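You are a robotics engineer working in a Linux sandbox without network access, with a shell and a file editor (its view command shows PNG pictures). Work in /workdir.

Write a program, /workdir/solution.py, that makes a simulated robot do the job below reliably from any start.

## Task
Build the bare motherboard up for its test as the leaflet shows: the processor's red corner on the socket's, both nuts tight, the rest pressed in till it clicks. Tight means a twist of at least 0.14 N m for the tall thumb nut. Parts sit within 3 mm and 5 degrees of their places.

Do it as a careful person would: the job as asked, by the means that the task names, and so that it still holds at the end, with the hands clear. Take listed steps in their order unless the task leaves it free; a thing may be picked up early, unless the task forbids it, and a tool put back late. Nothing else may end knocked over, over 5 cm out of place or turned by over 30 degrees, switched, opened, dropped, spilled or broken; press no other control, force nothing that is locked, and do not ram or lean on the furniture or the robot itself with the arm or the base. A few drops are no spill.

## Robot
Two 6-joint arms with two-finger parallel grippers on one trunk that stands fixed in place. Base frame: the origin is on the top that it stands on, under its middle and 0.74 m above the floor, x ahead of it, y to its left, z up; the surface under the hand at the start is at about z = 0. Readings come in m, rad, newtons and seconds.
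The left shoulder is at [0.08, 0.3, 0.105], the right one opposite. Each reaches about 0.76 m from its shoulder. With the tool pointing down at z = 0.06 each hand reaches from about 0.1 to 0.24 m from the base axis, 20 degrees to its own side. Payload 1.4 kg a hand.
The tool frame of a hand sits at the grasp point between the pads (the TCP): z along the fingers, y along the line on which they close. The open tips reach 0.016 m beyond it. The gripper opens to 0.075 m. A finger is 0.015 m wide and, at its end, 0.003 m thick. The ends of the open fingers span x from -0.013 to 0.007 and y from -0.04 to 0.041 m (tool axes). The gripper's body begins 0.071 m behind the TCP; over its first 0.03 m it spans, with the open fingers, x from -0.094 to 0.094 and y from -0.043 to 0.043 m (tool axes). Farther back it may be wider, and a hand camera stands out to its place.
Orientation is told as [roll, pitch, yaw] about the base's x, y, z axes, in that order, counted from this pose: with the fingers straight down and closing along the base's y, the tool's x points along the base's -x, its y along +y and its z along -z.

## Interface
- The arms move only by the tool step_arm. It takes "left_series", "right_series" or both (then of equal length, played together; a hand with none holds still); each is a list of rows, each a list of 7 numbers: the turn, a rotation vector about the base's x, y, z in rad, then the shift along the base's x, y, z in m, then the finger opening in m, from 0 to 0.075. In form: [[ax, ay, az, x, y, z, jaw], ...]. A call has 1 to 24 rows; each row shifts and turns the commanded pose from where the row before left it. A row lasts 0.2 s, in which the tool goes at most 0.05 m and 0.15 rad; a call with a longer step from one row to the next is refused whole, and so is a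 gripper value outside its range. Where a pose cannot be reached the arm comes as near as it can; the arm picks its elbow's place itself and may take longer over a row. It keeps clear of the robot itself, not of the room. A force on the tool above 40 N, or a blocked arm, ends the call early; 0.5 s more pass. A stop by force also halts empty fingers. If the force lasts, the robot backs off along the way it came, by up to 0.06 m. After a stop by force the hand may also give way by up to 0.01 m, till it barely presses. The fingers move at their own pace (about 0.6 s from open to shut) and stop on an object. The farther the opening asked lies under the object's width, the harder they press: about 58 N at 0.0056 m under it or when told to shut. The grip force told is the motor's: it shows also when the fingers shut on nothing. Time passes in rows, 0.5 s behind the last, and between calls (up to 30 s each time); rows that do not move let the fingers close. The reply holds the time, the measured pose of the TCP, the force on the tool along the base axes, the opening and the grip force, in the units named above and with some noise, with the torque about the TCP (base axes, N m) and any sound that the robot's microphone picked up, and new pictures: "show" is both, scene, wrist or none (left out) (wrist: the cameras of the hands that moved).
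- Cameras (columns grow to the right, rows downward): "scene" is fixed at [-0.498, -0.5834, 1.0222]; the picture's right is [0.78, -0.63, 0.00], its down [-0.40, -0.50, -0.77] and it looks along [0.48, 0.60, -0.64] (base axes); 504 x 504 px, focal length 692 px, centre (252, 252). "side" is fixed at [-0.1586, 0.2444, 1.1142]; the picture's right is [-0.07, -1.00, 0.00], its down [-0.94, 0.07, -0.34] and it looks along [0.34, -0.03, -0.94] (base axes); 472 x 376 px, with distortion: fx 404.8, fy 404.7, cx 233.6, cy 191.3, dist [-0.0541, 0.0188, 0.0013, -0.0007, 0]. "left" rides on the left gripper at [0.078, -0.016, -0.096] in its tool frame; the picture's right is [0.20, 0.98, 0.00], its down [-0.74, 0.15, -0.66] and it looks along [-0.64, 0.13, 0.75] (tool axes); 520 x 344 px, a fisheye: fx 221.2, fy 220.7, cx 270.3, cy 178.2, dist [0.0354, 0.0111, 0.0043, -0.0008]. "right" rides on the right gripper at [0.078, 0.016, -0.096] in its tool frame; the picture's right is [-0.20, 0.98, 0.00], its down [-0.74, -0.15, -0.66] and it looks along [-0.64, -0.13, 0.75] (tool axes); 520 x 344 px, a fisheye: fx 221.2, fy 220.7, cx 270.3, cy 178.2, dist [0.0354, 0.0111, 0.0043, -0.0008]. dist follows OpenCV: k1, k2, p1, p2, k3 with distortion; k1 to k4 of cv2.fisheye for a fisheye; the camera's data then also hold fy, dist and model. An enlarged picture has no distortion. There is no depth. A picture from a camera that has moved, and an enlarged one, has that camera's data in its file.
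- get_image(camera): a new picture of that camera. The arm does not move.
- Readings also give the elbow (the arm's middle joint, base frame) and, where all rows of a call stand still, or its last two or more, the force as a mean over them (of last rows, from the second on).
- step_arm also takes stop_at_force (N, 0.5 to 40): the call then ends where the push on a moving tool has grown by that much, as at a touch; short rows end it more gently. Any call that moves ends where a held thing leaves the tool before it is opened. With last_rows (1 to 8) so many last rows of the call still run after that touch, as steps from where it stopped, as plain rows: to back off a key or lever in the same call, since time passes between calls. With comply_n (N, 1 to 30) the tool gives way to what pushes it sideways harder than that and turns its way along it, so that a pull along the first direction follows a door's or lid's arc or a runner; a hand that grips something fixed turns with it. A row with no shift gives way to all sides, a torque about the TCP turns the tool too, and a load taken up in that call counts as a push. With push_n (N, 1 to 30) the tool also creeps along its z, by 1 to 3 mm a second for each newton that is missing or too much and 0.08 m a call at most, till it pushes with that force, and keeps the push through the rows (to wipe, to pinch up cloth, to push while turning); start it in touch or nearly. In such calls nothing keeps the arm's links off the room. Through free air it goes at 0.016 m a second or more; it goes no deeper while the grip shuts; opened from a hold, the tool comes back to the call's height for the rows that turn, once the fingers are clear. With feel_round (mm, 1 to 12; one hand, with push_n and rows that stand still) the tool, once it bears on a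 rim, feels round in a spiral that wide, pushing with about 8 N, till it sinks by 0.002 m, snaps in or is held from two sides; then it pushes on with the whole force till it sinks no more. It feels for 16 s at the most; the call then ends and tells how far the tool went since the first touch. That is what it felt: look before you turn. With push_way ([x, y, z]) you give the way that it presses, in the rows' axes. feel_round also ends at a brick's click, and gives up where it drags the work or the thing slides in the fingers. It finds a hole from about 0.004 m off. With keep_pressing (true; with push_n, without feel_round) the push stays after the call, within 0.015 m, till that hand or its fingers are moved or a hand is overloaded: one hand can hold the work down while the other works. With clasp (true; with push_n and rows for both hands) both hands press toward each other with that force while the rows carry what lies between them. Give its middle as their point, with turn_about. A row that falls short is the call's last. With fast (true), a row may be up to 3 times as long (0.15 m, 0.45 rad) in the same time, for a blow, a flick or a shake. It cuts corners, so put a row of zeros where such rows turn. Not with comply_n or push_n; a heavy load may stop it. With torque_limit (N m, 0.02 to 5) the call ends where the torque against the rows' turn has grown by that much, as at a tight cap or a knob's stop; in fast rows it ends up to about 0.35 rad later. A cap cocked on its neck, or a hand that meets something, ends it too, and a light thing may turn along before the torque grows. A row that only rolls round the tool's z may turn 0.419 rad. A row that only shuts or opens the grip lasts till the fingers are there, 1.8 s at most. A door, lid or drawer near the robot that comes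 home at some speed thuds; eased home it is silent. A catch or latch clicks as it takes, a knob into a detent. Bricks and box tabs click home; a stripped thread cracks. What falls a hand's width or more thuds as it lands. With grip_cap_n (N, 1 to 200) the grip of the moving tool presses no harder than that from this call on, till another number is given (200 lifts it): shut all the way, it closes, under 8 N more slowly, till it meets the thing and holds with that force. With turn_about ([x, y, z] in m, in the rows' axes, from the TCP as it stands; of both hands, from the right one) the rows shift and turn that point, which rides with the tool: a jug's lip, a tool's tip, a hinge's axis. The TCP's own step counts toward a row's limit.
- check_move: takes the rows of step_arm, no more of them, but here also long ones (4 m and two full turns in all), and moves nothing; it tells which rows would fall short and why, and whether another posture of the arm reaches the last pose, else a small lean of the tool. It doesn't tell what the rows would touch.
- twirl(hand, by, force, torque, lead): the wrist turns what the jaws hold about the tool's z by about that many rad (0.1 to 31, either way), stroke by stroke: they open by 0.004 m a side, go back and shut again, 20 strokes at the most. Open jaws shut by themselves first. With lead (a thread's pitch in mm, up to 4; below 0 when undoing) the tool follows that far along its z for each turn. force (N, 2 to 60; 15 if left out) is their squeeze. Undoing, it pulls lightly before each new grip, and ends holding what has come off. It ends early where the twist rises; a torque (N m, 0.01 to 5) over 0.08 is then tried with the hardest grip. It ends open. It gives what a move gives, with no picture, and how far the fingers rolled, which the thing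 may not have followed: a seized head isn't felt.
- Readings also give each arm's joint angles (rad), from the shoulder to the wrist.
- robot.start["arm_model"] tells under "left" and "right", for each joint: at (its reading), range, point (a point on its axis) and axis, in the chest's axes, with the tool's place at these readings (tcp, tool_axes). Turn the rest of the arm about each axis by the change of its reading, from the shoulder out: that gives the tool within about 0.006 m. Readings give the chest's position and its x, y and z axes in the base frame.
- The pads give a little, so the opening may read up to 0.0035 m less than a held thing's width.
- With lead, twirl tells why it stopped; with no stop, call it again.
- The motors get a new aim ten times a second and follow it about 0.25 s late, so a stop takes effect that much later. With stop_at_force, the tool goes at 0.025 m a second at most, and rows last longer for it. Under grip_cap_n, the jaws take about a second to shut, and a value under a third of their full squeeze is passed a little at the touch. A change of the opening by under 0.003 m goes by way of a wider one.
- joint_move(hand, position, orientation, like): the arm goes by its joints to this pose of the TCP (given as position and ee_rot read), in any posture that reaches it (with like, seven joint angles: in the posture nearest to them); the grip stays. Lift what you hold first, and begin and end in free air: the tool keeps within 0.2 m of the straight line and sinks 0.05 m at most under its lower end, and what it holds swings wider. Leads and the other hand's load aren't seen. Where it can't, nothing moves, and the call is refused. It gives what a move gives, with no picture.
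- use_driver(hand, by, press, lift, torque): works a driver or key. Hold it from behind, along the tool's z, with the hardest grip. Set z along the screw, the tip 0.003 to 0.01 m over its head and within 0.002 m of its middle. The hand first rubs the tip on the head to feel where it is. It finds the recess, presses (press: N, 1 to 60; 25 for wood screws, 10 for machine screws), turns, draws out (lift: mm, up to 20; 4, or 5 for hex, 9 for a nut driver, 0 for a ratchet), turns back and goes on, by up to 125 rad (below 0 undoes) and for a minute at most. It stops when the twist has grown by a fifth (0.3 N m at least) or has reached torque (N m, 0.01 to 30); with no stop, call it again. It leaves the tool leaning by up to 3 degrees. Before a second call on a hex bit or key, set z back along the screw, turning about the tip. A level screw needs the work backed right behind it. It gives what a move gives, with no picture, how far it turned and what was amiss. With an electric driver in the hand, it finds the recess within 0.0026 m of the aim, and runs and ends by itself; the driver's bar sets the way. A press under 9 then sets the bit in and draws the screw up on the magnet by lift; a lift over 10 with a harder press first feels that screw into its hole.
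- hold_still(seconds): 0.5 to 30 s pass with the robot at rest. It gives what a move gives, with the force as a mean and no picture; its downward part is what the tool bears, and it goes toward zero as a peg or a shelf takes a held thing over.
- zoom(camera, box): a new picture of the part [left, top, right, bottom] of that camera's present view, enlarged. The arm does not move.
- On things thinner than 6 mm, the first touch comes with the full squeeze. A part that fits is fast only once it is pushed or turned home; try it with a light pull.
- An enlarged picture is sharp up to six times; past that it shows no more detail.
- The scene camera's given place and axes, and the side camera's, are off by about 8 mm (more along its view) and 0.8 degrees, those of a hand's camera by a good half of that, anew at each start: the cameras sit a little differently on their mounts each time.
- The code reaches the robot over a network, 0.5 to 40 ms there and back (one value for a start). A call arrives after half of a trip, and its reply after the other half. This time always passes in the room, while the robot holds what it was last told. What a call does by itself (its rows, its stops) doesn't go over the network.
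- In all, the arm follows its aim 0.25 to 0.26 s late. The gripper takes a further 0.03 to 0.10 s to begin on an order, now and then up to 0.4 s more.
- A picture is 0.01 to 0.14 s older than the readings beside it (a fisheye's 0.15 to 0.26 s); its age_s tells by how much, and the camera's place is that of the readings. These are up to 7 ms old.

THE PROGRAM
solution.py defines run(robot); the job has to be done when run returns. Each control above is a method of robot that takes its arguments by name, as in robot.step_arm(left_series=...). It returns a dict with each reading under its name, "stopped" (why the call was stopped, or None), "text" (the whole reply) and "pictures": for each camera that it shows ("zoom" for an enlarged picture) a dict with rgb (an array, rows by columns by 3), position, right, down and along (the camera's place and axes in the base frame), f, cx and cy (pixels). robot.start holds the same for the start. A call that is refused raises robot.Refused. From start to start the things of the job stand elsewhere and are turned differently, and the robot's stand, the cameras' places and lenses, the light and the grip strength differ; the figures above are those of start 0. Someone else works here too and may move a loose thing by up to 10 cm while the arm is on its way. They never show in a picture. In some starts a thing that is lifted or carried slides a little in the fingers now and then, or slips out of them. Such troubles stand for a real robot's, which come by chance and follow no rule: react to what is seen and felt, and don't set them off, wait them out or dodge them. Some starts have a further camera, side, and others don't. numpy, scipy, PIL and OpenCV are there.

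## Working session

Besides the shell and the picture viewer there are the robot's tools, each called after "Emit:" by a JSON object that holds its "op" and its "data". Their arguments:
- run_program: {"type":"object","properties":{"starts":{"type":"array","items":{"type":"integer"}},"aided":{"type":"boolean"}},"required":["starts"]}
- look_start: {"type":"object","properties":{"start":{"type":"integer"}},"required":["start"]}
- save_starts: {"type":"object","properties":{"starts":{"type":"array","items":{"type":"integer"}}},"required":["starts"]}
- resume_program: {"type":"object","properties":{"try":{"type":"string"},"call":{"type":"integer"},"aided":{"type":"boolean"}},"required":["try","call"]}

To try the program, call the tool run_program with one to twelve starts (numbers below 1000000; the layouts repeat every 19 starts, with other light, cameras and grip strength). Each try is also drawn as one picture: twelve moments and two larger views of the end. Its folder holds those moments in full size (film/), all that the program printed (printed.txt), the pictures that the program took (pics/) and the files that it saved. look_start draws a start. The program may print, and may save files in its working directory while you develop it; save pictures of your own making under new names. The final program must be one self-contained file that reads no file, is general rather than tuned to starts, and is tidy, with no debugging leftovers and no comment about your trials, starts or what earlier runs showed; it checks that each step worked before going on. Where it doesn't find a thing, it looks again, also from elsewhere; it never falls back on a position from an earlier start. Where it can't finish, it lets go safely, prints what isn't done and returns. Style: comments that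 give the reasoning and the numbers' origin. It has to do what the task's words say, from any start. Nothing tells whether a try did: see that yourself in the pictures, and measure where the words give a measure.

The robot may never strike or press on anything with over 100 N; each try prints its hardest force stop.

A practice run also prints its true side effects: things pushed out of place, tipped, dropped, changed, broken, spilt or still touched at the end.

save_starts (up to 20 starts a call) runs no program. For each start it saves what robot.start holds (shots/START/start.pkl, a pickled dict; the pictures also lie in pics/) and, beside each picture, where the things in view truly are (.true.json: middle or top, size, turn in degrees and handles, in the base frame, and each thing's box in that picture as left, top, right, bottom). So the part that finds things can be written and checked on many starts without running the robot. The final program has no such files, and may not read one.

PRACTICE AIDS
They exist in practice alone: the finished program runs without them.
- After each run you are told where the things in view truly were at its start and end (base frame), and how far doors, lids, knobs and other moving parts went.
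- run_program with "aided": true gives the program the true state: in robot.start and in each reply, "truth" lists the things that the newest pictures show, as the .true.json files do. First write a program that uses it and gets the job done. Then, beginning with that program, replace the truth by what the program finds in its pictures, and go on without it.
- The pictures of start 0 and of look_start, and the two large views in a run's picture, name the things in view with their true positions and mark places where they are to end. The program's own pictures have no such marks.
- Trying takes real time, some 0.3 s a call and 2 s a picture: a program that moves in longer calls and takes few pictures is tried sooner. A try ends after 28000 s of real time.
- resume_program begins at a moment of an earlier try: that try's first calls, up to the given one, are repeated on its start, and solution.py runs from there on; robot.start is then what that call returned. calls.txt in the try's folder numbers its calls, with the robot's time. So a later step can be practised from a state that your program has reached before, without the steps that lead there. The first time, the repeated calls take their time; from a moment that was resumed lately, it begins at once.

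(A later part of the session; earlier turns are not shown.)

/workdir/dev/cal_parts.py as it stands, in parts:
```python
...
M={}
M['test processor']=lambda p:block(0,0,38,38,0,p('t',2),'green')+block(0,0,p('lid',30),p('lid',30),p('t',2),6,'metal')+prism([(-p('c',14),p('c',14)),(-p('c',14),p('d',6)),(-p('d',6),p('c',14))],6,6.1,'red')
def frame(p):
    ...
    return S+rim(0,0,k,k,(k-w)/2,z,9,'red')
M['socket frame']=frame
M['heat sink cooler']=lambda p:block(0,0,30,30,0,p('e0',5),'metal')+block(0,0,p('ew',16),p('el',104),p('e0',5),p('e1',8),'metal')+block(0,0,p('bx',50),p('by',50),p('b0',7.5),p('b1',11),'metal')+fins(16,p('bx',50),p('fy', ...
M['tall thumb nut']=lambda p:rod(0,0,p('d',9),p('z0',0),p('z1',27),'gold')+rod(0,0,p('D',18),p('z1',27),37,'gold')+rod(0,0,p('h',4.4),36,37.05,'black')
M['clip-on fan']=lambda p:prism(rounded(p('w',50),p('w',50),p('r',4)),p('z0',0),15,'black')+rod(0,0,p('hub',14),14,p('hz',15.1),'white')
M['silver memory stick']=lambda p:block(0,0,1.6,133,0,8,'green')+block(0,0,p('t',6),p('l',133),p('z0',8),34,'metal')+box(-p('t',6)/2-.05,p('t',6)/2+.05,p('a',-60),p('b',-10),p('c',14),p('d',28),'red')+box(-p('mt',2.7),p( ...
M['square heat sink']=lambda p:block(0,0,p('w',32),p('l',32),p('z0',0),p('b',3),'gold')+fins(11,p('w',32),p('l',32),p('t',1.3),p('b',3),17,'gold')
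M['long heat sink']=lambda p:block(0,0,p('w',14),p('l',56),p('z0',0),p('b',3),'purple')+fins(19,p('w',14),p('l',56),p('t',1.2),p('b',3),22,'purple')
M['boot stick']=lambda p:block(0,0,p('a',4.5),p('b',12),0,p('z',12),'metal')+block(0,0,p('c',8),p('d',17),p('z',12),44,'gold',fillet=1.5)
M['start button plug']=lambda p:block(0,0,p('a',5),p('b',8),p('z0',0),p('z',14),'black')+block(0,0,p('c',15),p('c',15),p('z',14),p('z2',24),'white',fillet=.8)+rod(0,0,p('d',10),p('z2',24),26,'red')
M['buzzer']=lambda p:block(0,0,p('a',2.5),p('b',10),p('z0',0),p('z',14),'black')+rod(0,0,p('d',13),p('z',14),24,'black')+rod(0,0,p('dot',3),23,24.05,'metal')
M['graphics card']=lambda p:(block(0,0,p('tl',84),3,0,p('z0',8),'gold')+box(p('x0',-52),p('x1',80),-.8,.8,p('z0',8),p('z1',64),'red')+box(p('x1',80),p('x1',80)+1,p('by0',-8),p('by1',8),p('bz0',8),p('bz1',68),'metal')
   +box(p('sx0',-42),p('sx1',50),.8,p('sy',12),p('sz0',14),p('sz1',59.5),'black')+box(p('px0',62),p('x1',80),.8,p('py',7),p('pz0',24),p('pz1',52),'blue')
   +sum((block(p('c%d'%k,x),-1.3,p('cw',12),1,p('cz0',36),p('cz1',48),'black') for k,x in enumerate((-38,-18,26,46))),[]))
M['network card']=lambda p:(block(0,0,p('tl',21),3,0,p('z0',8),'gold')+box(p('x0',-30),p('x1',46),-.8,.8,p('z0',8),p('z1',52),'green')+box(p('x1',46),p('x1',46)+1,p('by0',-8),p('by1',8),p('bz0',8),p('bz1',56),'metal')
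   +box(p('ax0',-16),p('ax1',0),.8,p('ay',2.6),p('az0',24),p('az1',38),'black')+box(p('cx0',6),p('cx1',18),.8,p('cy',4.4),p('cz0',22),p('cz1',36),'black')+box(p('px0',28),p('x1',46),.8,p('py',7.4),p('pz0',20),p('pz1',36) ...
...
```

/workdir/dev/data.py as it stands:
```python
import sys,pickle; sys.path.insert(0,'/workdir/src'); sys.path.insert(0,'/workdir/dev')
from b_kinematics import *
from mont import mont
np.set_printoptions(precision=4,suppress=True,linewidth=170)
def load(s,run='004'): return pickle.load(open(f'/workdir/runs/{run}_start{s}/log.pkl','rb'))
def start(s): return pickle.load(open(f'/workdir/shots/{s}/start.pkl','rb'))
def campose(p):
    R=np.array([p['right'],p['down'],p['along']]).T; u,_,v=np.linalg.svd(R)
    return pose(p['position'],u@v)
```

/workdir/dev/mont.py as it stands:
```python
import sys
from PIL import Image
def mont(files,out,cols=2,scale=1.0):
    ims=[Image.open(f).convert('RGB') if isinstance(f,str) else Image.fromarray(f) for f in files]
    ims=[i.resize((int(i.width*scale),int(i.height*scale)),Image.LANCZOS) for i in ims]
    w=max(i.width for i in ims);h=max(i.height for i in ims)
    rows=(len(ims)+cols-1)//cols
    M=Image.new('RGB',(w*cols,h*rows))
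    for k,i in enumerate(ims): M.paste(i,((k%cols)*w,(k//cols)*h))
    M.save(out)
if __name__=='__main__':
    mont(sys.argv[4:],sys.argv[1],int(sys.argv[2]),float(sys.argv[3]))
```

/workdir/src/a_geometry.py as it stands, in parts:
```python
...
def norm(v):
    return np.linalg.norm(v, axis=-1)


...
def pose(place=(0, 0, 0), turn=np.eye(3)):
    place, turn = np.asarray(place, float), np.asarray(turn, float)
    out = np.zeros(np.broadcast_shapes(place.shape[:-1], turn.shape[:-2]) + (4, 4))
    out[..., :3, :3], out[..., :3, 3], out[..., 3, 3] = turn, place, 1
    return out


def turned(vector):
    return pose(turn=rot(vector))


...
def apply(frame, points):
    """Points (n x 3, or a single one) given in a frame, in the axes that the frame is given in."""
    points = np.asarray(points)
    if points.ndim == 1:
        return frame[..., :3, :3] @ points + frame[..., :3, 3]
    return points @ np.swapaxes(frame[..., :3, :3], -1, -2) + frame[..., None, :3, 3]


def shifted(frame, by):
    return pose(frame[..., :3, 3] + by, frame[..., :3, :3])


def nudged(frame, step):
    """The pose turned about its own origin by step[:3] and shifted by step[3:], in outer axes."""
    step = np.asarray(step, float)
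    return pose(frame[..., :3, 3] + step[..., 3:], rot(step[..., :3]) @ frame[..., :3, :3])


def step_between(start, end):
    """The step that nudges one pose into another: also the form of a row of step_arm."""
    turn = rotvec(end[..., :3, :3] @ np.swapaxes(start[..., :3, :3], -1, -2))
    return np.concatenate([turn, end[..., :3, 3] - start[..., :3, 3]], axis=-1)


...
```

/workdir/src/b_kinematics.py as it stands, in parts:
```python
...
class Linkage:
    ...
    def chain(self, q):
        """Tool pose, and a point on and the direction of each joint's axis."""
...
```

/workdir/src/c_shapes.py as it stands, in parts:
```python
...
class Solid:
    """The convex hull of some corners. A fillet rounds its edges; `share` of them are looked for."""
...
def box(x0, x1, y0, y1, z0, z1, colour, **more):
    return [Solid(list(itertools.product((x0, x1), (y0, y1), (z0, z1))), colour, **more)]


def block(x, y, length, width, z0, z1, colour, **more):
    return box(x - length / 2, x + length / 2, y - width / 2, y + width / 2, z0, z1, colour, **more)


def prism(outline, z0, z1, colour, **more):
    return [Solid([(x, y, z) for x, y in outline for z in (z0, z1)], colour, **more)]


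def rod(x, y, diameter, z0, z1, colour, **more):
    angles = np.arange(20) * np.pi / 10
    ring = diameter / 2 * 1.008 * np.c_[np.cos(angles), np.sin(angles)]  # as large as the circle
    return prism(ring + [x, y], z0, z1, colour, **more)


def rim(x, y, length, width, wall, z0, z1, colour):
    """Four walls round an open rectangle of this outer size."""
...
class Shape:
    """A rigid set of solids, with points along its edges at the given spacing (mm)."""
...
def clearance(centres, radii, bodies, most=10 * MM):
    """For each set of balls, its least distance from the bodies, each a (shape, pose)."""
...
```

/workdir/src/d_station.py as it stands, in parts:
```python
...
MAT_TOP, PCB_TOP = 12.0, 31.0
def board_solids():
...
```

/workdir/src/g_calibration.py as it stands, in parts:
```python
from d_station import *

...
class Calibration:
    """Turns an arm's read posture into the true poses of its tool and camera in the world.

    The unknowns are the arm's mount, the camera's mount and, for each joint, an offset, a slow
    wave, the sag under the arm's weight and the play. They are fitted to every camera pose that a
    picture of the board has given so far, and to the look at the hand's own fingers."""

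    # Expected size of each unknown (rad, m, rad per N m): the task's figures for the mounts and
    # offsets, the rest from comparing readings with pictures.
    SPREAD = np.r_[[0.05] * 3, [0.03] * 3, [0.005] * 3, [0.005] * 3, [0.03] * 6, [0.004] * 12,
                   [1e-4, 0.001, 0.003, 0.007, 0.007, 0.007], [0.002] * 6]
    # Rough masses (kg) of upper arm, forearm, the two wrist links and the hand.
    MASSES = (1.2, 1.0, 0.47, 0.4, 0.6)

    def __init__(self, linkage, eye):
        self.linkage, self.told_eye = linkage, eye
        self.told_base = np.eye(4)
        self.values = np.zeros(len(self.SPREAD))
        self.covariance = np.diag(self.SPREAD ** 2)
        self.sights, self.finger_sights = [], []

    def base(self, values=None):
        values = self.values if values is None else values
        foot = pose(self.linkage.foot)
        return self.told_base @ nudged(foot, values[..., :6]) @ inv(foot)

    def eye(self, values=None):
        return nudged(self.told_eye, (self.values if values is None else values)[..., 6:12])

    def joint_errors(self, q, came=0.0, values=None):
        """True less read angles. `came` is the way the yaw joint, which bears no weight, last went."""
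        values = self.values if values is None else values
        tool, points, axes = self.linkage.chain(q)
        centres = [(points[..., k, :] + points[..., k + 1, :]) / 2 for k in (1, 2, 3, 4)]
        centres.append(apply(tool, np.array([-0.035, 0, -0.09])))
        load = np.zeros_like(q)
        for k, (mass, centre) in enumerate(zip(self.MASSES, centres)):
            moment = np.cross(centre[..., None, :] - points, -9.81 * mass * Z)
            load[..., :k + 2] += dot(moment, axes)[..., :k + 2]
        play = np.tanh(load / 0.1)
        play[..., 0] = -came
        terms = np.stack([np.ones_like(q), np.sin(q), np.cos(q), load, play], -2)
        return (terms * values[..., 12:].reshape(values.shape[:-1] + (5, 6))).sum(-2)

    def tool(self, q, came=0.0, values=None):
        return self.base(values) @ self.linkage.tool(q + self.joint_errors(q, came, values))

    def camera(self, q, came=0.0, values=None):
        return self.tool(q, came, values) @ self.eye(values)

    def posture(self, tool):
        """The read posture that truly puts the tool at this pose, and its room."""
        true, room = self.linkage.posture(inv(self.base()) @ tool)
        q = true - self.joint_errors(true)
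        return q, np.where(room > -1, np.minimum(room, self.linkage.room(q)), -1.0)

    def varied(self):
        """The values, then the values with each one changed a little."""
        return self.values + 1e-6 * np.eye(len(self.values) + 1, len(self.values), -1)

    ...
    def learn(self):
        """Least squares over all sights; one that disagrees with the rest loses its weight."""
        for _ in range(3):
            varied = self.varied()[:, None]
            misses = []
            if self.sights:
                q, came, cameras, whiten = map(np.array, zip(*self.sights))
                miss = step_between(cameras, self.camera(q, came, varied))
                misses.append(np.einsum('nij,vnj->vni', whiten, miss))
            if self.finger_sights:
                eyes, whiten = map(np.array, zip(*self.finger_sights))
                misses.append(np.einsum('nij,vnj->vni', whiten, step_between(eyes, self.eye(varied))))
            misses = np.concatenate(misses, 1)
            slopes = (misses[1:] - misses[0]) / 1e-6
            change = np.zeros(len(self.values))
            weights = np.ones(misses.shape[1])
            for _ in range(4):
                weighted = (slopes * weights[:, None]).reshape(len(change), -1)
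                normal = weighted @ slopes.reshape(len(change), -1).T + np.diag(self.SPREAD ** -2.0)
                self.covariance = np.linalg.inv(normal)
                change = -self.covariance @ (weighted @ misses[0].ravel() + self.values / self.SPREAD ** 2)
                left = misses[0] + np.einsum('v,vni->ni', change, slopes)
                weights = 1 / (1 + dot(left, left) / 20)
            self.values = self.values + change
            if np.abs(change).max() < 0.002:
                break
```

View /tmp/m.png

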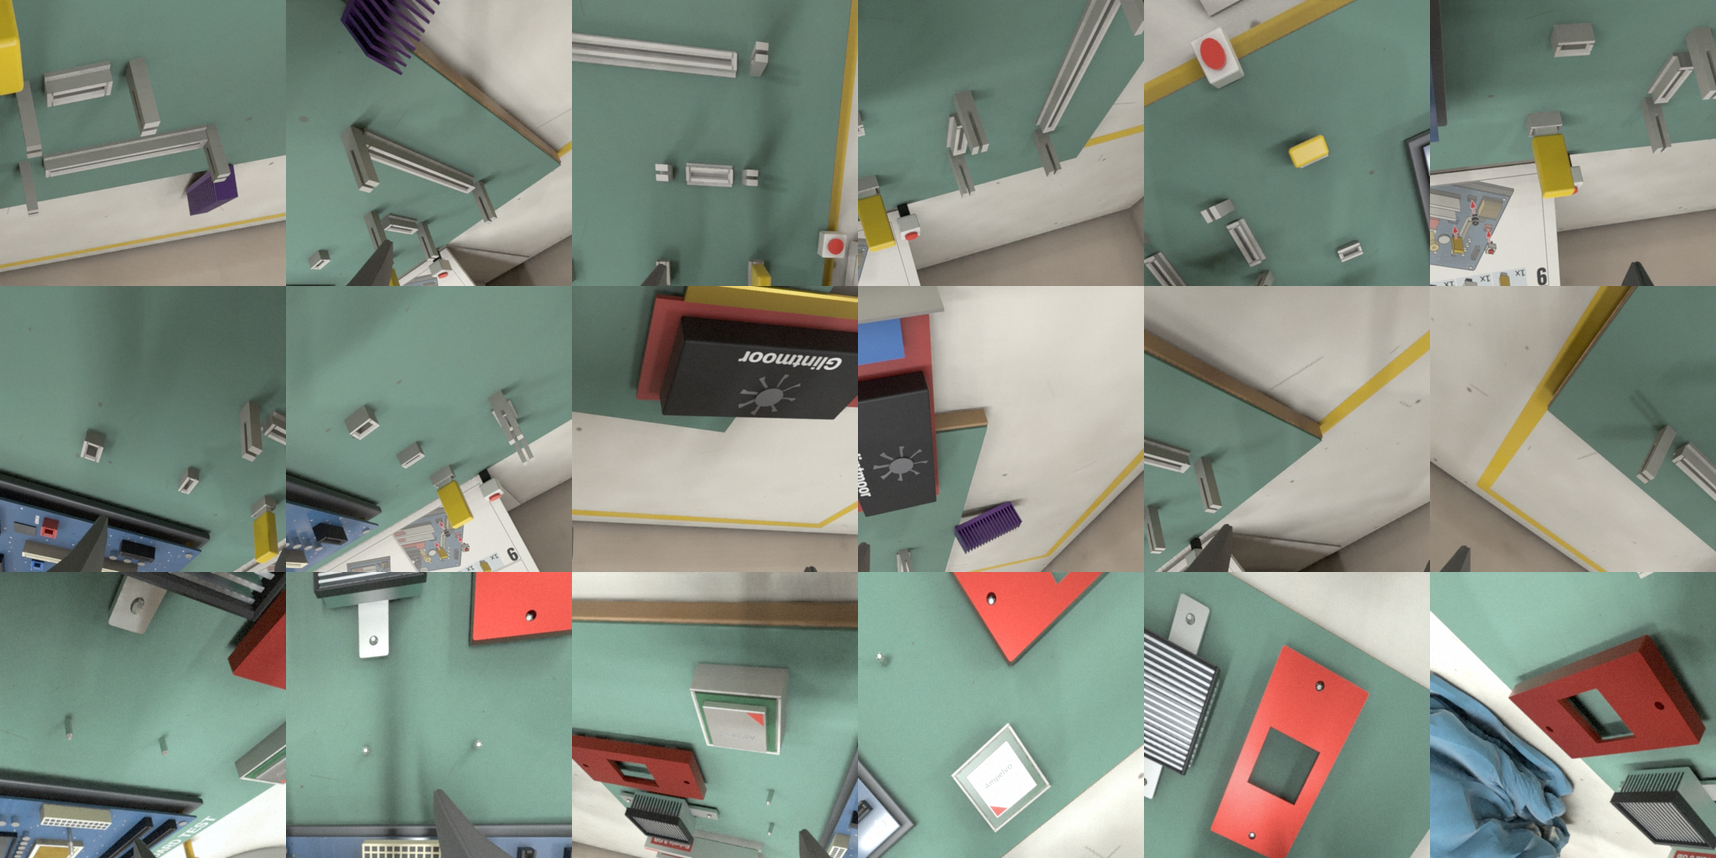

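```bash
cd /workdir/src && cat >> d_station.py <<'E'


def holder_solids():
    """The slots, posts, nest and pins on the mat, in which the parts may be laid out."""
    solids = []
    for x, y, length, width, top in (
            (55.5, 290.3, 90, 7.8, 20.3), (7, 290.3, 6, 8, 42.2), (111.5, 290.3, 6, 8, 42.2),
            (85.4, 232.3, 27, 7.8, 20.3), (60.6, 232.3, 6, 8, 42.2), (108.6, 232.3, 6, 8, 42.2),
            (-4.6, 172.3, 10, 13.2, 20.3), (55.5, 172.3, 7.7, 15.2, 20.3),
            (115.3, 172.3, 9.5, 17.1, 20.3), (97, -245, 6, 139, 21.4), (139, -245, 6, 139, 21.4),
            (-115, -178, 41.4, 41.4, 24)):
        solids += block(x, y, length, width, MAT_TOP, top, 'metal')
    solids += rim(-115, -178, 41.4, 41.4, 1.3, 24, 26.8, 'metal')
    for x, y in ((-27, -165), (33, -165), (-47, -224), (-47, -312), (30, -224), (30, -312)):
        solids += rod(x, y, 4, MAT_TOP, 25, 'metal')
    return solids


BOARD = Shape(board_solids())
HOLDERS = Shape(holder_solids(), 2)
MAT = Shape(box(-155, 165, -340, 340, 0, MAT_TOP - 1, 'wood')
            + box(-155, 165, -340, 340, MAT_TOP - 1, MAT_TOP, 'mat'), 5)
TABLE = Shape(box(-450, 450, -700, 490, -50, 0, 'table'), 100)
# What bounds the work place: the leaflet behind the mat, a wall to its left, laundry to its right.
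SURROUNDINGS = Shape(
    [Solid([(x, y, z) for x, z in ((184, 0), (378, 0), (281, 268)) for y in (-222, 204)], 'white'),
     Solid([(x, y, z) for z, half, near in ((0, 140, -365), (100, 110, -400), (145, 60, -440))
            for x in (-half, half) for y in (near, -1000 - near)], 'blue')]
    + box(-600, 600, 490, 590, 0, 900, 'wood'), 100)
STATION = [(shape, np.eye(4)) for shape in (BOARD, HOLDERS, MAT, TABLE, SURROUNDINGS)]
E
cat > e_hand.py <<'E'
from d_station import *
from functools import lru_cache


# ---------------------------------------------------------------------------------------------
# The robot's own bulk, from the task's figures and from pictures of one hand taken by the other.
# A moving arm is a set of balls; what it must keep clear of are solids.
# ---------------------------------------------------------------------------------------------

WIDEST = 75 * MM
TIP = 16 * MM
# Cuts through a shut finger: z, back x, front x, inner y, outer y (tool axes, mm).
FINGER = np.array([(16, -6.3, 6.5, -0.16, 2.84), (-12.2, -30, 7.6, 0.58, 7.14),
                   (-43.3, -51, 8.8, 2.6, 19.1)])
PALM = Shape(box(-94, 9, -50, 50, -85, -44, 'black'), 50)
WRIST = Shape(rod(-44, 0, 62, -200, -85, 'black') + box(-20, 80, -18, 18, -120, -100, 'black')
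              + box(74, 102, -28, 28, -120, -90, 'black'), 50)
LINK = Shape(rod(0, 0, 90, -40, 290, 'white'), 50)
FOOT = Shape(rod(0, 0, 92, -90, 35, 'black') + block(0, 0, 74, 202, -105, -82, 'black'), 50)
MAST = Shape(rod(0, 0, 100, 0, 110, 'black') + rod(-10, 0, 70, 110, 700, 'black'), 50)


@lru_cache(None)
def finger_shape(opening_mm):
    solids = [Solid([(x, way * (opening_mm / 2 + y), z) for z, back, front, inner, outer in cuts
                     for x in (back, front) for y in (inner, outer)], 'black', fillet=0.7)
              for way in (1, -1) for cuts in (FINGER[:2], FINGER[1:])]
    return Shape(solids, 0.5)


def hand_bodies(tool, opening):
    return [(finger_shape(round(2 * opening / MM) / 2), tool), (PALM, tool), (WRIST, tool)]


def hand_ball_table():
    """Rows of x, y, z, radius, and the share of the opening by which the ball moves along y."""
    balls, z = [], 14.6
    while z > -50:
        front, inner, outer = (np.interp(-z, -FINGER[:, 0], FINGER[:, k]) for k in (2, 3, 4))
        back = np.interp(-z, (-16, 3, 19, 31, 39, 44), (-6, -20, -33, -47, -66, -94))
        radius = (outer - inner) / 2
        for x in np.linspace(back + radius, front - radius, 5):
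            balls += [(x, way * (inner + radius), z, radius, way / 2) for way in (1, -1)]
        z -= 1.7 * radius
    balls += [(x, y, -72, 16, 0) for x in (-79, -56, -32, -8) for y in (-28, 0, 28)]
    balls += [(x, 0, -110, 14, 0) for x in (5, 30, 55)] + [(88, y, -105, 17, 0) for y in (-14, 14)]
    balls += [(-44, 0, z, 32, 0) for z in (-105, -135, -165)]
    return np.array(balls) * [MM, MM, MM, MM, 1]


HAND_BALLS = hand_ball_table()
HAND_RADII = HAND_BALLS[:, 3]


def hand_centres(tool, opening):
    spread_out = np.asarray(opening)[..., None, None] * HAND_BALLS[:, 4:] * Y
    return apply(tool, HAND_BALLS[:, :3] + spread_out)
E
cat > f_parts.py <<'E'
from e_hand import *


# ---------------------------------------------------------------------------------------------
# The parts, measured from close pictures. A part's origin is the middle of what goes into its
# socket, at the bottom; its axes are the world's once it sits as the leaflet shows.
# ---------------------------------------------------------------------------------------------

def pinch(axis, low, high, depths, cost=0.0, spins=1):
    """Grips on two opposite faces of a box (mm): from all round the closing axis, at its middle
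    and near its ends, with the fingertips each of these depths in. A round part has several spins.

    Each grip is a tool pose in the part's axes, a width and a cost, which grows as the pads cover
    less of the faces."""
    middle, half = (np.add(high, low) / 2) * MM, (np.subtract(high, low) / 2) * MM
    length = np.eye(3)[np.argmax(half * (1 - axis))]
    ends = (0, 1, -1) if half @ length > 20 * MM else (0,)
    pad = np.array(list(itertools.product(np.arange(-6, 7), [0], np.arange(0.25, 16, 0.5)))) * MM
    for angle, end, depth in itertools.product(np.arange(24) * 15 * DEG, ends, depths):
        way = rot(axis * angle) @ length
        aim = end * length * (half @ length - 9 * MM)
        entry = np.min((half + aim * np.sign(way)) / np.maximum(np.abs(way), 1e-9))
        place = aim + way * (depth * MM - entry - TIP)
        for y in (axis, -axis):
            tool = pose(place, np.c_[np.cross(y, way), y, way])
            area = 0.5 * (np.abs(apply(tool, pad)) < half).all(1).sum()
            if area > 8 and end * (way @ length) < 0.8:
                for spin in np.arange(spins) * np.pi / spins:
                    yield (turned(Z * spin) @ shifted(tool, middle), 2 * half @ axis,
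                           cost + 4 / np.sqrt(area))


class Kind:
    """A sort of part. `turns` is how many turns about z leave it looking the same, `entry` how far
    above its seat (mm) it first meets its socket or studs."""

    def __init__(self, name, solids, pinches, seats, entry, turns=2):
        self.name, self.shape, self.pinches = name, Shape(solids, 0.6), pinches
        self.seats, self.entry = np.array(seats) * MM, entry * MM
        self.turns = turned(np.outer(np.arange(turns) * 2 * np.pi / turns, Z))

    @cached_property
    def grips(self):
        """Tool poses, widths and costs of the grips in which only the pads touch the part."""
        tools, widths, costs = map(np.array, zip(*itertools.chain(*self.pinches)))
        part = [(self.shape, np.eye(4))]
        # Opened by 2 mm a side, all of the hand has to be nearly that far from the part.
        free = clearance(hand_centres(tools, widths + 4 * MM), HAND_RADII, part, 2 * MM) > 1.5 * MM
        lever = norm(np.cross(apply(tools, 0.7 * TIP * Z) - self.shape.middle, tools[:, :3, 1]))
        return tools[free], widths[free], (costs + lever / 0.1)[free]


def heat_sink(length, width, height, fins, colour):
    solids = block(0, 0, length, width, 0, 4, colour)
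    for k, y in enumerate(np.linspace(0.55 - width / 2, width / 2 - 0.55, fins)):
        solids += block(0, y, length, 1.1, 4, height, colour, share=0.15 if 0 < k < fins - 1 else 1)
    return solids


def socket_frame():
    solids = rim(0, 0, 45.3, 45.3, 6.55, 6.5, 9, 'red')
    for way in (1, -1):
        solids += box(-26, 26, 22.65 * way, 52 * way, 0, 9, 'red')
        solids += box(22.65 * way, 26 * way, -22.65, 22.65, 0, 9, 'red')
        solids += rod(0, 44 * way, 4.8, -0.05, 9.05, 'black')
    return solids


def card(tongue, left, right, top, colour):
    return (block(0, 0, tongue, 3, 0, 8, 'gold') + box(left, right, -0.8, 0.8, 8, top, colour)
            + box(right, right + 1, -8, 8, 8, top + 4, 'metal'))


def both_ways(half_x, half_y, z0, z1, depths, costs=(0, 0)):
    return [pinch(axis, (-half_x, -half_y, z0), (half_x, half_y, z1), depths, cost)
            for axis, cost in zip((X, Y), costs)]


LONG_SINK = Kind('long heat sink', heat_sink(14, 56, 22, 19, 'purple'),
                 both_ways(7, 28, 0, 22, (7, 13), (0, 0.5))
                 + [pinch(Z, (-7, -28, 0), (7, 28, 22), (10,), 0.3)],
                 [(55, -40, 32.4)], entry=3)
SQUARE_SINK = Kind('square heat sink', heat_sink(32, 32, 17, 11, 'gold'),
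                   both_ways(16, 16, 0, 17, (6, 11)) + [pinch(Z, (-16, -16, 0), (16, 16, 17), (6, 11))],
                   [(-68, 86, 32.4)], entry=3)
PROCESSOR = Kind('processor',
                 block(0, 0, 38, 38, 0, 2.3, 'green') + block(0, 0, 29.7, 29.7, 2.3, 6, 'metal')
                 + prism([(-14.6, 14.6), (-14.6, 5.6), (-5.6, 14.6)], 6, 6.1, 'red'),
                 both_ways(14.85, 14.85, 2.3, 6, (2.9,)) + both_ways(19, 19, 0, 2.3, (1.8, 4), (1, 1)),
                 [(6, -40, 35)], entry=2.1, turns=1)
FRAME = Kind('socket frame', socket_frame(),
             [pinch(X, (-26, -52, 0), (26, 52, 9), (4.5, 7.5))]
             + [pinch(Z, (-19, y, 0), (19, y + 28, 9), (10,)) for y in (-52, 24)],
             [(6, -40, 31)], entry=27)
COOLER = Kind('cooler',
              block(0, 0, 30, 30, 0, 3, 'metal') + block(0, 0, 16, 104, 3, 6.1, 'metal')
              + block(0, 0, 50.3, 50, 6.1, 27.9, 'metal') + rim(0, 0, 53.4, 53.4, 1.4, 23.9, 32, 'black')
              + rod(0, 44, 5, 2.95, 6.15, 'black') + rod(0, -44, 5, 2.95, 6.15, 'black'),
              both_ways(26.7, 26.7, 23.9, 32, (9,)), [(6, -40, 41)], entry=14)
NUT = Kind('thumb nut',
           rod(0, 0, 9.3, 0, 26.1, 'gold') + rod(0, 0, 18.1, 26.1, 37, 'gold')
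           + rod(0, 0, 4.6, -0.05, 37.05, 'black'),
           [pinch(X, (-9, -2, 26.1), (9, 2, 37), (9,), spins=6),
            pinch(X, (-4.6, -2, 0), (4.6, 2, 20), (6, 10), 0.2, spins=6)],
           [(6, 4, 47.1), (6, -84, 47.1)], entry=11, turns=12)
FAN = Kind('fan',
           prism([(a * x, b * y) for a in (1, -1) for b in (1, -1)
                  for x, y in ((25, 22), (24.6, 23.5), (23.5, 24.6), (22, 25))], 0, 15, 'black')
           + rod(0, 0, 47.2, 14, 15.05, 'black') + rod(0, 0, 14.8, 14, 15.1, 'white', share=0),
           both_ways(25, 25, 0, 15, (5.5, 9)), [(6, -40, 69)], entry=4, turns=4)
MEMORY = Kind('memory stick',
              block(0, 0, 1.6, 133, 0, 8.5, 'green') + block(0, 0, 5.2, 133, 8.5, 34, 'metal')
              + box(-2.65, 2.65, -60.3, -8.4, 14.5, 27.3, 'red')
              + box(-2.5, 2.5, -66, -47.3, 33, 34.05, 'red'),
              [pinch(X, (-2.6, -50, 8.5), (2.6, 50, 34), (9, 15)),
               pinch(Z, (-2.6, -50, 0), (2.6, 50, 34), (4.6,), 1)],
              [(-52, -40, 32), (-75, -40, 32)], entry=7, turns=1)
BOOT_STICK = Kind('boot stick',
                  block(0, 0, 4.6, 12, 0, 11.5, 'metal') + block(0, 0, 7.9, 17, 11.5, 44, 'gold', fillet=1.5),
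                  both_ways(4, 8.5, 26, 44, (6.5, 12), (0, 0.1)) + both_ways(4, 8.5, 11.5, 24, (6.5,)),
                  [(-22, 36, 32)], entry=7)
BUTTON = Kind('start button',
              block(0, 0, 5, 8, 0, 11.6, 'black') + block(0, 0, 15, 15, 11.6, 23.6, 'white', fillet=1)
              + rod(0, 0, 10, 23.6, 26, 'red'),
              both_ways(7.5, 7.5, 11.6, 23.6, (6, 10)) + both_ways(2.5, 4, 0, 9, (7,), (0.3, 0.5)),
              [(-18, 101, 32)], entry=7)
BUZZER = Kind('buzzer',
              block(0, 0, 2.7, 10, 0, 13.9, 'black') + rod(0, 0, 13, 13.9, 24, 'black')
              + rod(0, 0, 2.5, 23, 24.05, 'metal'),
              [pinch(X, (-6.5, -2, 13.9), (6.5, 2, 24), (6, 9), spins=6),
               pinch(X, (-1.35, -5, 0), (1.35, 5, 10), (6, 9), 0.2),
               pinch(Y, (-1.35, -5, 0), (1.35, 5, 10), (5, 9), 0.4)],
              [(-78, 50, 32)], entry=7)
GRAPHICS_CARD = Kind('graphics card',
                     card(84, -52.2, 80.2, 63.7, 'red') + box(-42, 50, 0.8, 11.5, 13.9, 59.4, 'black')
                     + box(62, 80.2, 0.8, 6, 23.5, 51.7, 'blue')
                     + sum((block(x, -1.3, 12.3, 1, 35.4, 47.8, 'black') for x in (-38, -18, 26, 46)), []),
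                     [pinch(Y, (-42, -0.8, 13.9), (50, 11.5, 59.4), (9,)),
                      pinch(Z, (-42, 0.8, 13.9), (50, 11.5, 59.4), (8.5,)),
                      pinch(Z, (-42, -1.5, 0), (42, 1.5, 63.7), (5, 9), 0.2)],
                     [(12, 62, 34)], entry=8, turns=1)
NETWORK_CARD = Kind('network card',
                    card(21, -30, 46, 52, 'green') + box(-16, 0, 0.8, 2.5, 23.8, 38, 'black')
                    + box(6, 18, 0.8, 4.1, 21.8, 36, 'black') + box(28, 46, 0.8, 7.1, 19.8, 36, 'metal'),
                    [pinch(Y, (-30, -0.8, 38), (42, 0.8, 52), (8, 11.5)),
                     pinch(Y, (-30, -0.8, 8), (-12, 0.8, 36), (10,)),
                     pinch(Z, (-30, -1.5, 8), (-13, 1.5, 52), (3, 6), 0.2),
                     pinch(Z, (-10, -1.5, 0), (10, 1.5, 52), (4, 7), 0.2),
                     pinch(Z, (14, -1.5, 8), (42, 1.5, 52), (4, 6.5), 0.2)],
                    [(46, 100, 34)], entry=8, turns=1)

# The leaflet's steps 2 to 10, in their order.
KINDS = [LONG_SINK, SQUARE_SINK, PROCESSOR, FRAME, COOLER, NUT, FAN, MEMORY, BOOT_STICK, BUTTON,
         BUZZER, GRAPHICS_CARD, NETWORK_CARD]
E
sed -i 's/from functools import lru_cache/from functools import cached_property, lru_cache/' e_hand.py
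sed -i 's/from d_station import \*/from f_parts import */' g_calibration.py
python3 --version; cd ../dev; OMP_NUM_THREADS=1 python3 - <<'E'
import time; t=time.time()
from data import *
from f_parts import *
print(time.time()-t,len(HAND_BALLS))
for k in KINDS:
    t=time.time(); T,w,c=k.grips; print(k.name,len(T),dict(zip(*np.unique((w*1e3).round(1),return_counts=True))),c.min().round(2),c.max().round(2),round(time.time()-t,2))
E
```

```text
Python 3.13.15
0.4187614917755127 140
long heat sink 468 {np.float64(14.0): np.int64(248), np.float64(22.0): np.int64(124), np.float64(56.0): np.int64(96)} 0.34 1.15 0.04
square heat sink 288 {np.float64(17.0): np.int64(96), np.float64(32.0): np.int64(192)} 0.36 0.88 0.02
processor 184 {np.float64(38.0): np.int64(184)} 1.7 2.35 0.02
socket frame 328 {np.float64(9.0): np.int64(80), np.float64(52.0): np.int64(248)} 0.42 1.23 0.03
cooler 216 {np.float64(53.4): np.int64(216)} 0.49 0.74 0.02
thumb nut 636 {np.float64(9.2): np.int64(348), np.float64(18.0): np.int64(288)} 0.73 1.32 0.04
fan 496 {np.float64(50.0): np.int64(496)} 0.4 0.9 0.04
memory stick 358 {np.float64(5.2): np.int64(238), np.float64(34.0): np.int64(120)} 0.3 2.36 0.03
boot stick 288 {np.float64(8.0): np.int64(144), np.float64(17.0): np.int64(144)} 0.43 0.88 0.02
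start button 216 {np.float64(5.0): np.int64(14), np.float64(8.0): np.int64(10), np.float64(15.0): np.int64(192)} 0.39 1.29 0.02
buzzer 654 {np.float64(2.7): np.int64(42), np.float64(10.0): np.int64(36), np.float64(13.0): np.int64(576)} 0.67 1.61 0.03
graphics card 277 {np.float64(12.3): np.int64(61), np.float64(45.5): np.int64(8), np.float64(63.7): np.int64(208)} 0.49 1.8 0.04
network card 295 {np.float64(1.6): np.int64(129), np.float64(44.0): np.int64(90), np.float64(52.0): np.int64(76)} 0.5 1.94 0.04
```

```bash
cd /workdir/src && python3 - <<'E'
s=open('f_parts.py').read()
s=s.replace('''        # Opened by 2 mm a side, all of the hand has to be nearly that far from the part.
        free = clearance(hand_centres(tools, widths + 4 * MM), HAND_RADII, part, 2 * MM) > 1.5 * MM
        lever = norm(np.cross(apply(tools, 0.7 * TIP * Z) - self.shape.middle, tools[:, :3, 1]))
        return tools[free], widths[free], (costs + lever / 0.1)[free]
''','''        # Opened by 2 mm a side, all of the hand should be that far from the part.
        gap = clearance(hand_centres(tools, widths + 4 * MM), HAND_RADII, part, 2 * MM) / MM
        lever = norm(np.cross(apply(tools, 0.7 * TIP * Z) - self.shape.middle, tools[:, :3, 1]))
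        costs = costs + lever / 0.1 + 0.5 * (2 - gap)
        return tools[gap > 0.5], widths[gap > 0.5], costs[gap > 0.5]
''').replace("2.3, 6, (2.9,))","2.3, 6, (1.3, 2.9))")
open('f_parts.py','w').write(s)
s=open('g_calibration.py').read()
s=s.replace('''    The unknowns are the arm's mount, the camera's mount and, for each joint, an offset, a slow
    wave, the sag under the arm's weight and the play. They are fitted to every camera pose that a
    picture of the board has given so far, and to the look at the hand's own fingers."""''','''    The unknowns are the arm's mount, the hand's mount and, for each joint, an offset, a slow wave,
    the sag under the arm's weight and the play. They are fitted to every pose that a picture of
    the board has given so far."""''')
s=s.replace("into the true poses of its tool and camera in the world","into the true pose of its tool in the world")
s=s.replace("[0.05] * 3, [0.03] * 3, [0.005] * 3, [0.005] * 3,","[0.01, 0.01, 0.04], [0.02, 0.02, 0.005], [0.006] * 3, [0.0015] * 3,\n                  ")
s=s.replace("self.linkage, self.told_eye = linkage, eye","self.linkage, self.eye = linkage, eye")
s=s.replace("self.sights, self.finger_sights = [], []","self.sights = []")
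s=s.replace('''    def eye(self, values=None):
        return nudged(self.told_eye, (self.values if values is None else values)[..., 6:12])

''','')
s=s.replace('''        return self.base(values) @ self.linkage.tool(q + self.joint_errors(q, came, values))
''','''        true = q + self.joint_errors(q, came, values)
        return self.base(values) @ self.linkage.tool(true) @ self.hand(values)
''')
s=s.replace('''    def joint_errors(''','''    def hand(self, values=None):
        return nudged(np.eye(4), (self.values if values is None else values)[..., 6:12])

    def joint_errors(''')
s=s.replace("self.tool(q, came, values) @ self.eye(values)","self.tool(q, came, values) @ self.eye")
s=s.replace("self.linkage.posture(inv(self.base()) @ tool)\n        q = true - self.joint_errors(true)","self.linkage.posture(inv(self.base()) @ tool @ inv(self.hand()))\n        q = true - self.joint_errors(true)")
a=s.index("        for _ in range(3):\n            varied"); b=s.index("            slopes = (misses[1:]")
s=s[:a]+'''        q, came, cameras, whiten = map(np.array, zip(*self.sights))
        for _ in range(3):
            misses = step_between(cameras, self.camera(q, came, self.varied()[:, None]))
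            misses = np.einsum('nij,vnj->vni', whiten, misses)
'''+s[b:]
open('g_calibration.py','w').write(s)
E
cat g_calibration.py | sed -n 8,30p; cat ../dev/poses004.py; cd ../dev; python3 - <<'E'
from data import *
d=start(0); print({k:v for k,v in d['pictures']['left'].items() if k!='rgb'}); print({k:v for k,v in d['pictures']['scene'].items() if k!='rgb'})
e=load(0)[0]; print(e['reading']['text'])
E
```

```text
class Calibration:
    """Turns an arm's read posture into the true pose of its tool in the world.

    The unknowns are the arm's mount, the hand's mount and, for each joint, an offset, a slow wave,
    the sag under the arm's weight and the play. They are fitted to every pose that a picture of
    the board has given so far."""

    # Expected size of each unknown (rad, m, rad per N m): the task's figures for the mounts and
    # offsets, the rest from comparing readings with pictures.
    SPREAD = np.r_[[0.01, 0.01, 0.04], [0.02, 0.02, 0.005], [0.006] * 3, [0.0015] * 3,
                   [0.03] * 6, [0.004] * 12,
                   [1e-4, 0.001, 0.003, 0.007, 0.007, 0.007], [0.002] * 6]
    # Rough masses (kg) of upper arm, forearm, the two wrist links and the hand.
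    MASSES = (1.2, 1.0, 0.47, 0.4, 0.6)

    def __init__(self, linkage, eye):
        self.linkage, self.eye = linkage, eye
        self.told_base = np.eye(4)
        self.values = np.zeros(len(self.SPREAD))
        self.covariance = np.diag(self.SPREAD ** 2)
        self.sights = []

    def base(self, values=None):
from fit0 import *
from g_calibration import *
from sfm import BY
_,CP=pickle.load(open('board1.pkl','rb')); m=Shape(board_solids()[1:],1.0); out={}
w=np.array([0,0,.01]);l=np.array([.1,0,0]); c=np.zeros((6,6)); c[:3,:3]=np.outer(w,w); assert np.allclose(carried(c,l)[3:,2]/.01,np.cross(w,l))
for s in (0,1,2,16,3,12):
    lg=load(s); d=start(s); cal=None
    for i,e in enumerate(lg):
        if (s,i) not in CP: continue
        side=e['side']
        if cal is None:
            L=Linkage(d['arm_model'][side],np.array(d['chest position'])); E=inv(read_pose(d,side))@campose(d['pictures'][side]); cal=Calibration(L,E); cal.told_base=pose([-.33,-BY[s],0])
        v=View(e['zoom'],shifted(CP[s,i],[0,0,.005])); F,q=fit(v,m,np.eye(4),ranges=(8,6,4,3,3,3),n=1500); C=inv(F)@v.pose; out[s,i]=(C,1)
        cal.sights.append((L.posture(campose(e['zoom'])@inv(E))[0],np.tanh(e['dq'][0]/.01),C,whitener(carried(spread(.002,.0003),C[:3,3]))))
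    cal.learn(); cal.learn()
    r=np.array([step_between(cal.camera(q,c),C) for q,c,C,_ in cal.sights]); print(s,'rms',np.median(np.abs(r),0)*1.48/np.r_[[DEG]*3,[MM]*3],'\n   base',cal.values[:6]*1e3,'play',cal.values[-6:]*1e3,'comp',cal.values[-12:-6]*1e3)
    for i,e in enumerate(lg):
        if (s,i) not in out:
            out[s,i]=(cal.camera(L.posture(campose(e['zoom'])@inv(E))[0],np.tanh(e['dq'][0]/.01)),2) if e['side']==side else (cal.told_base@campose(e['zoom']),3)
pickle.dump(out,open('poses004.pkl','wb'))
{'position': array([0.3216, 0.2806, 0.2151]), 'right': array([-0.2039,  0.979 , -0.0014]), 'down': array([0.7516, 0.1575, 0.6405]), 'along': array([ 0.6273,  0.1295, -0.768 ]), 'f': 221.2, 'cx': 270.3, 'cy': 178.2, 'fy': 220.7, 'dist': array([ 0.0354,  0.0111,  0.0043, -0.0008]), 'model': 'fisheye', 'age_s': 0.2}
{'position': array([-0.498 , -0.5834,  1.0222]), 'right': array([ 0.778 , -0.6282,  0.    ]), 'down': array([-0.4011, -0.4967, -0.7697]), 'along': array([ 0.4835,  0.5988, -0.6384]), 'f': 692.4, 'cx': 252.0, 'cy': 252.0, 'age_s': 0.053}
time_s: 6.0
left_position: [0.302, 0.2952, 0.1729]
left_ee_rot: [0.094, -0.117, 0.374]
left_force: [1.5, 0.3, 1.3]
left_mean force: [2.56, 0.22, 1.65]
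left_torque: [-0.05, -0.06, -0.04]
left_opening: 0.075
left_grasp_force: 0.0
left_joint angles: [0.038, -0.009, 0.0, 1.632, 1.449, 1.703, 0.412]
left_elbow: [0.0781, 0.2991, 0.3691]
right_position: [0.2945, -0.3005, 0.2252]
right_ee_rot: [0.001, -0.494, -0.004]
right_force: [0.1, 0.2, 1.2]
right_mean force: [0.08, 0.37, 0.37]
right_torque: [0.0, 0.01, -0.04]
right_opening: 0.075
right_grasp_force: 0.1
right_joint angles: [-0.003, -0.347, 0.0, 1.733, 1.264, 1.569, 0.0]
right_elbow: [-0.01, -0.3, 0.353]
left joints allow a turn about the tool's z of: [2.618, -1.571]
chest position: [-0.0, 0.0001, 0.105]
chest axes: [[1.0, 0.0, 0.0], [0.0, 1.0, 0.0], [0.0, 0.0, 1.0]]
```

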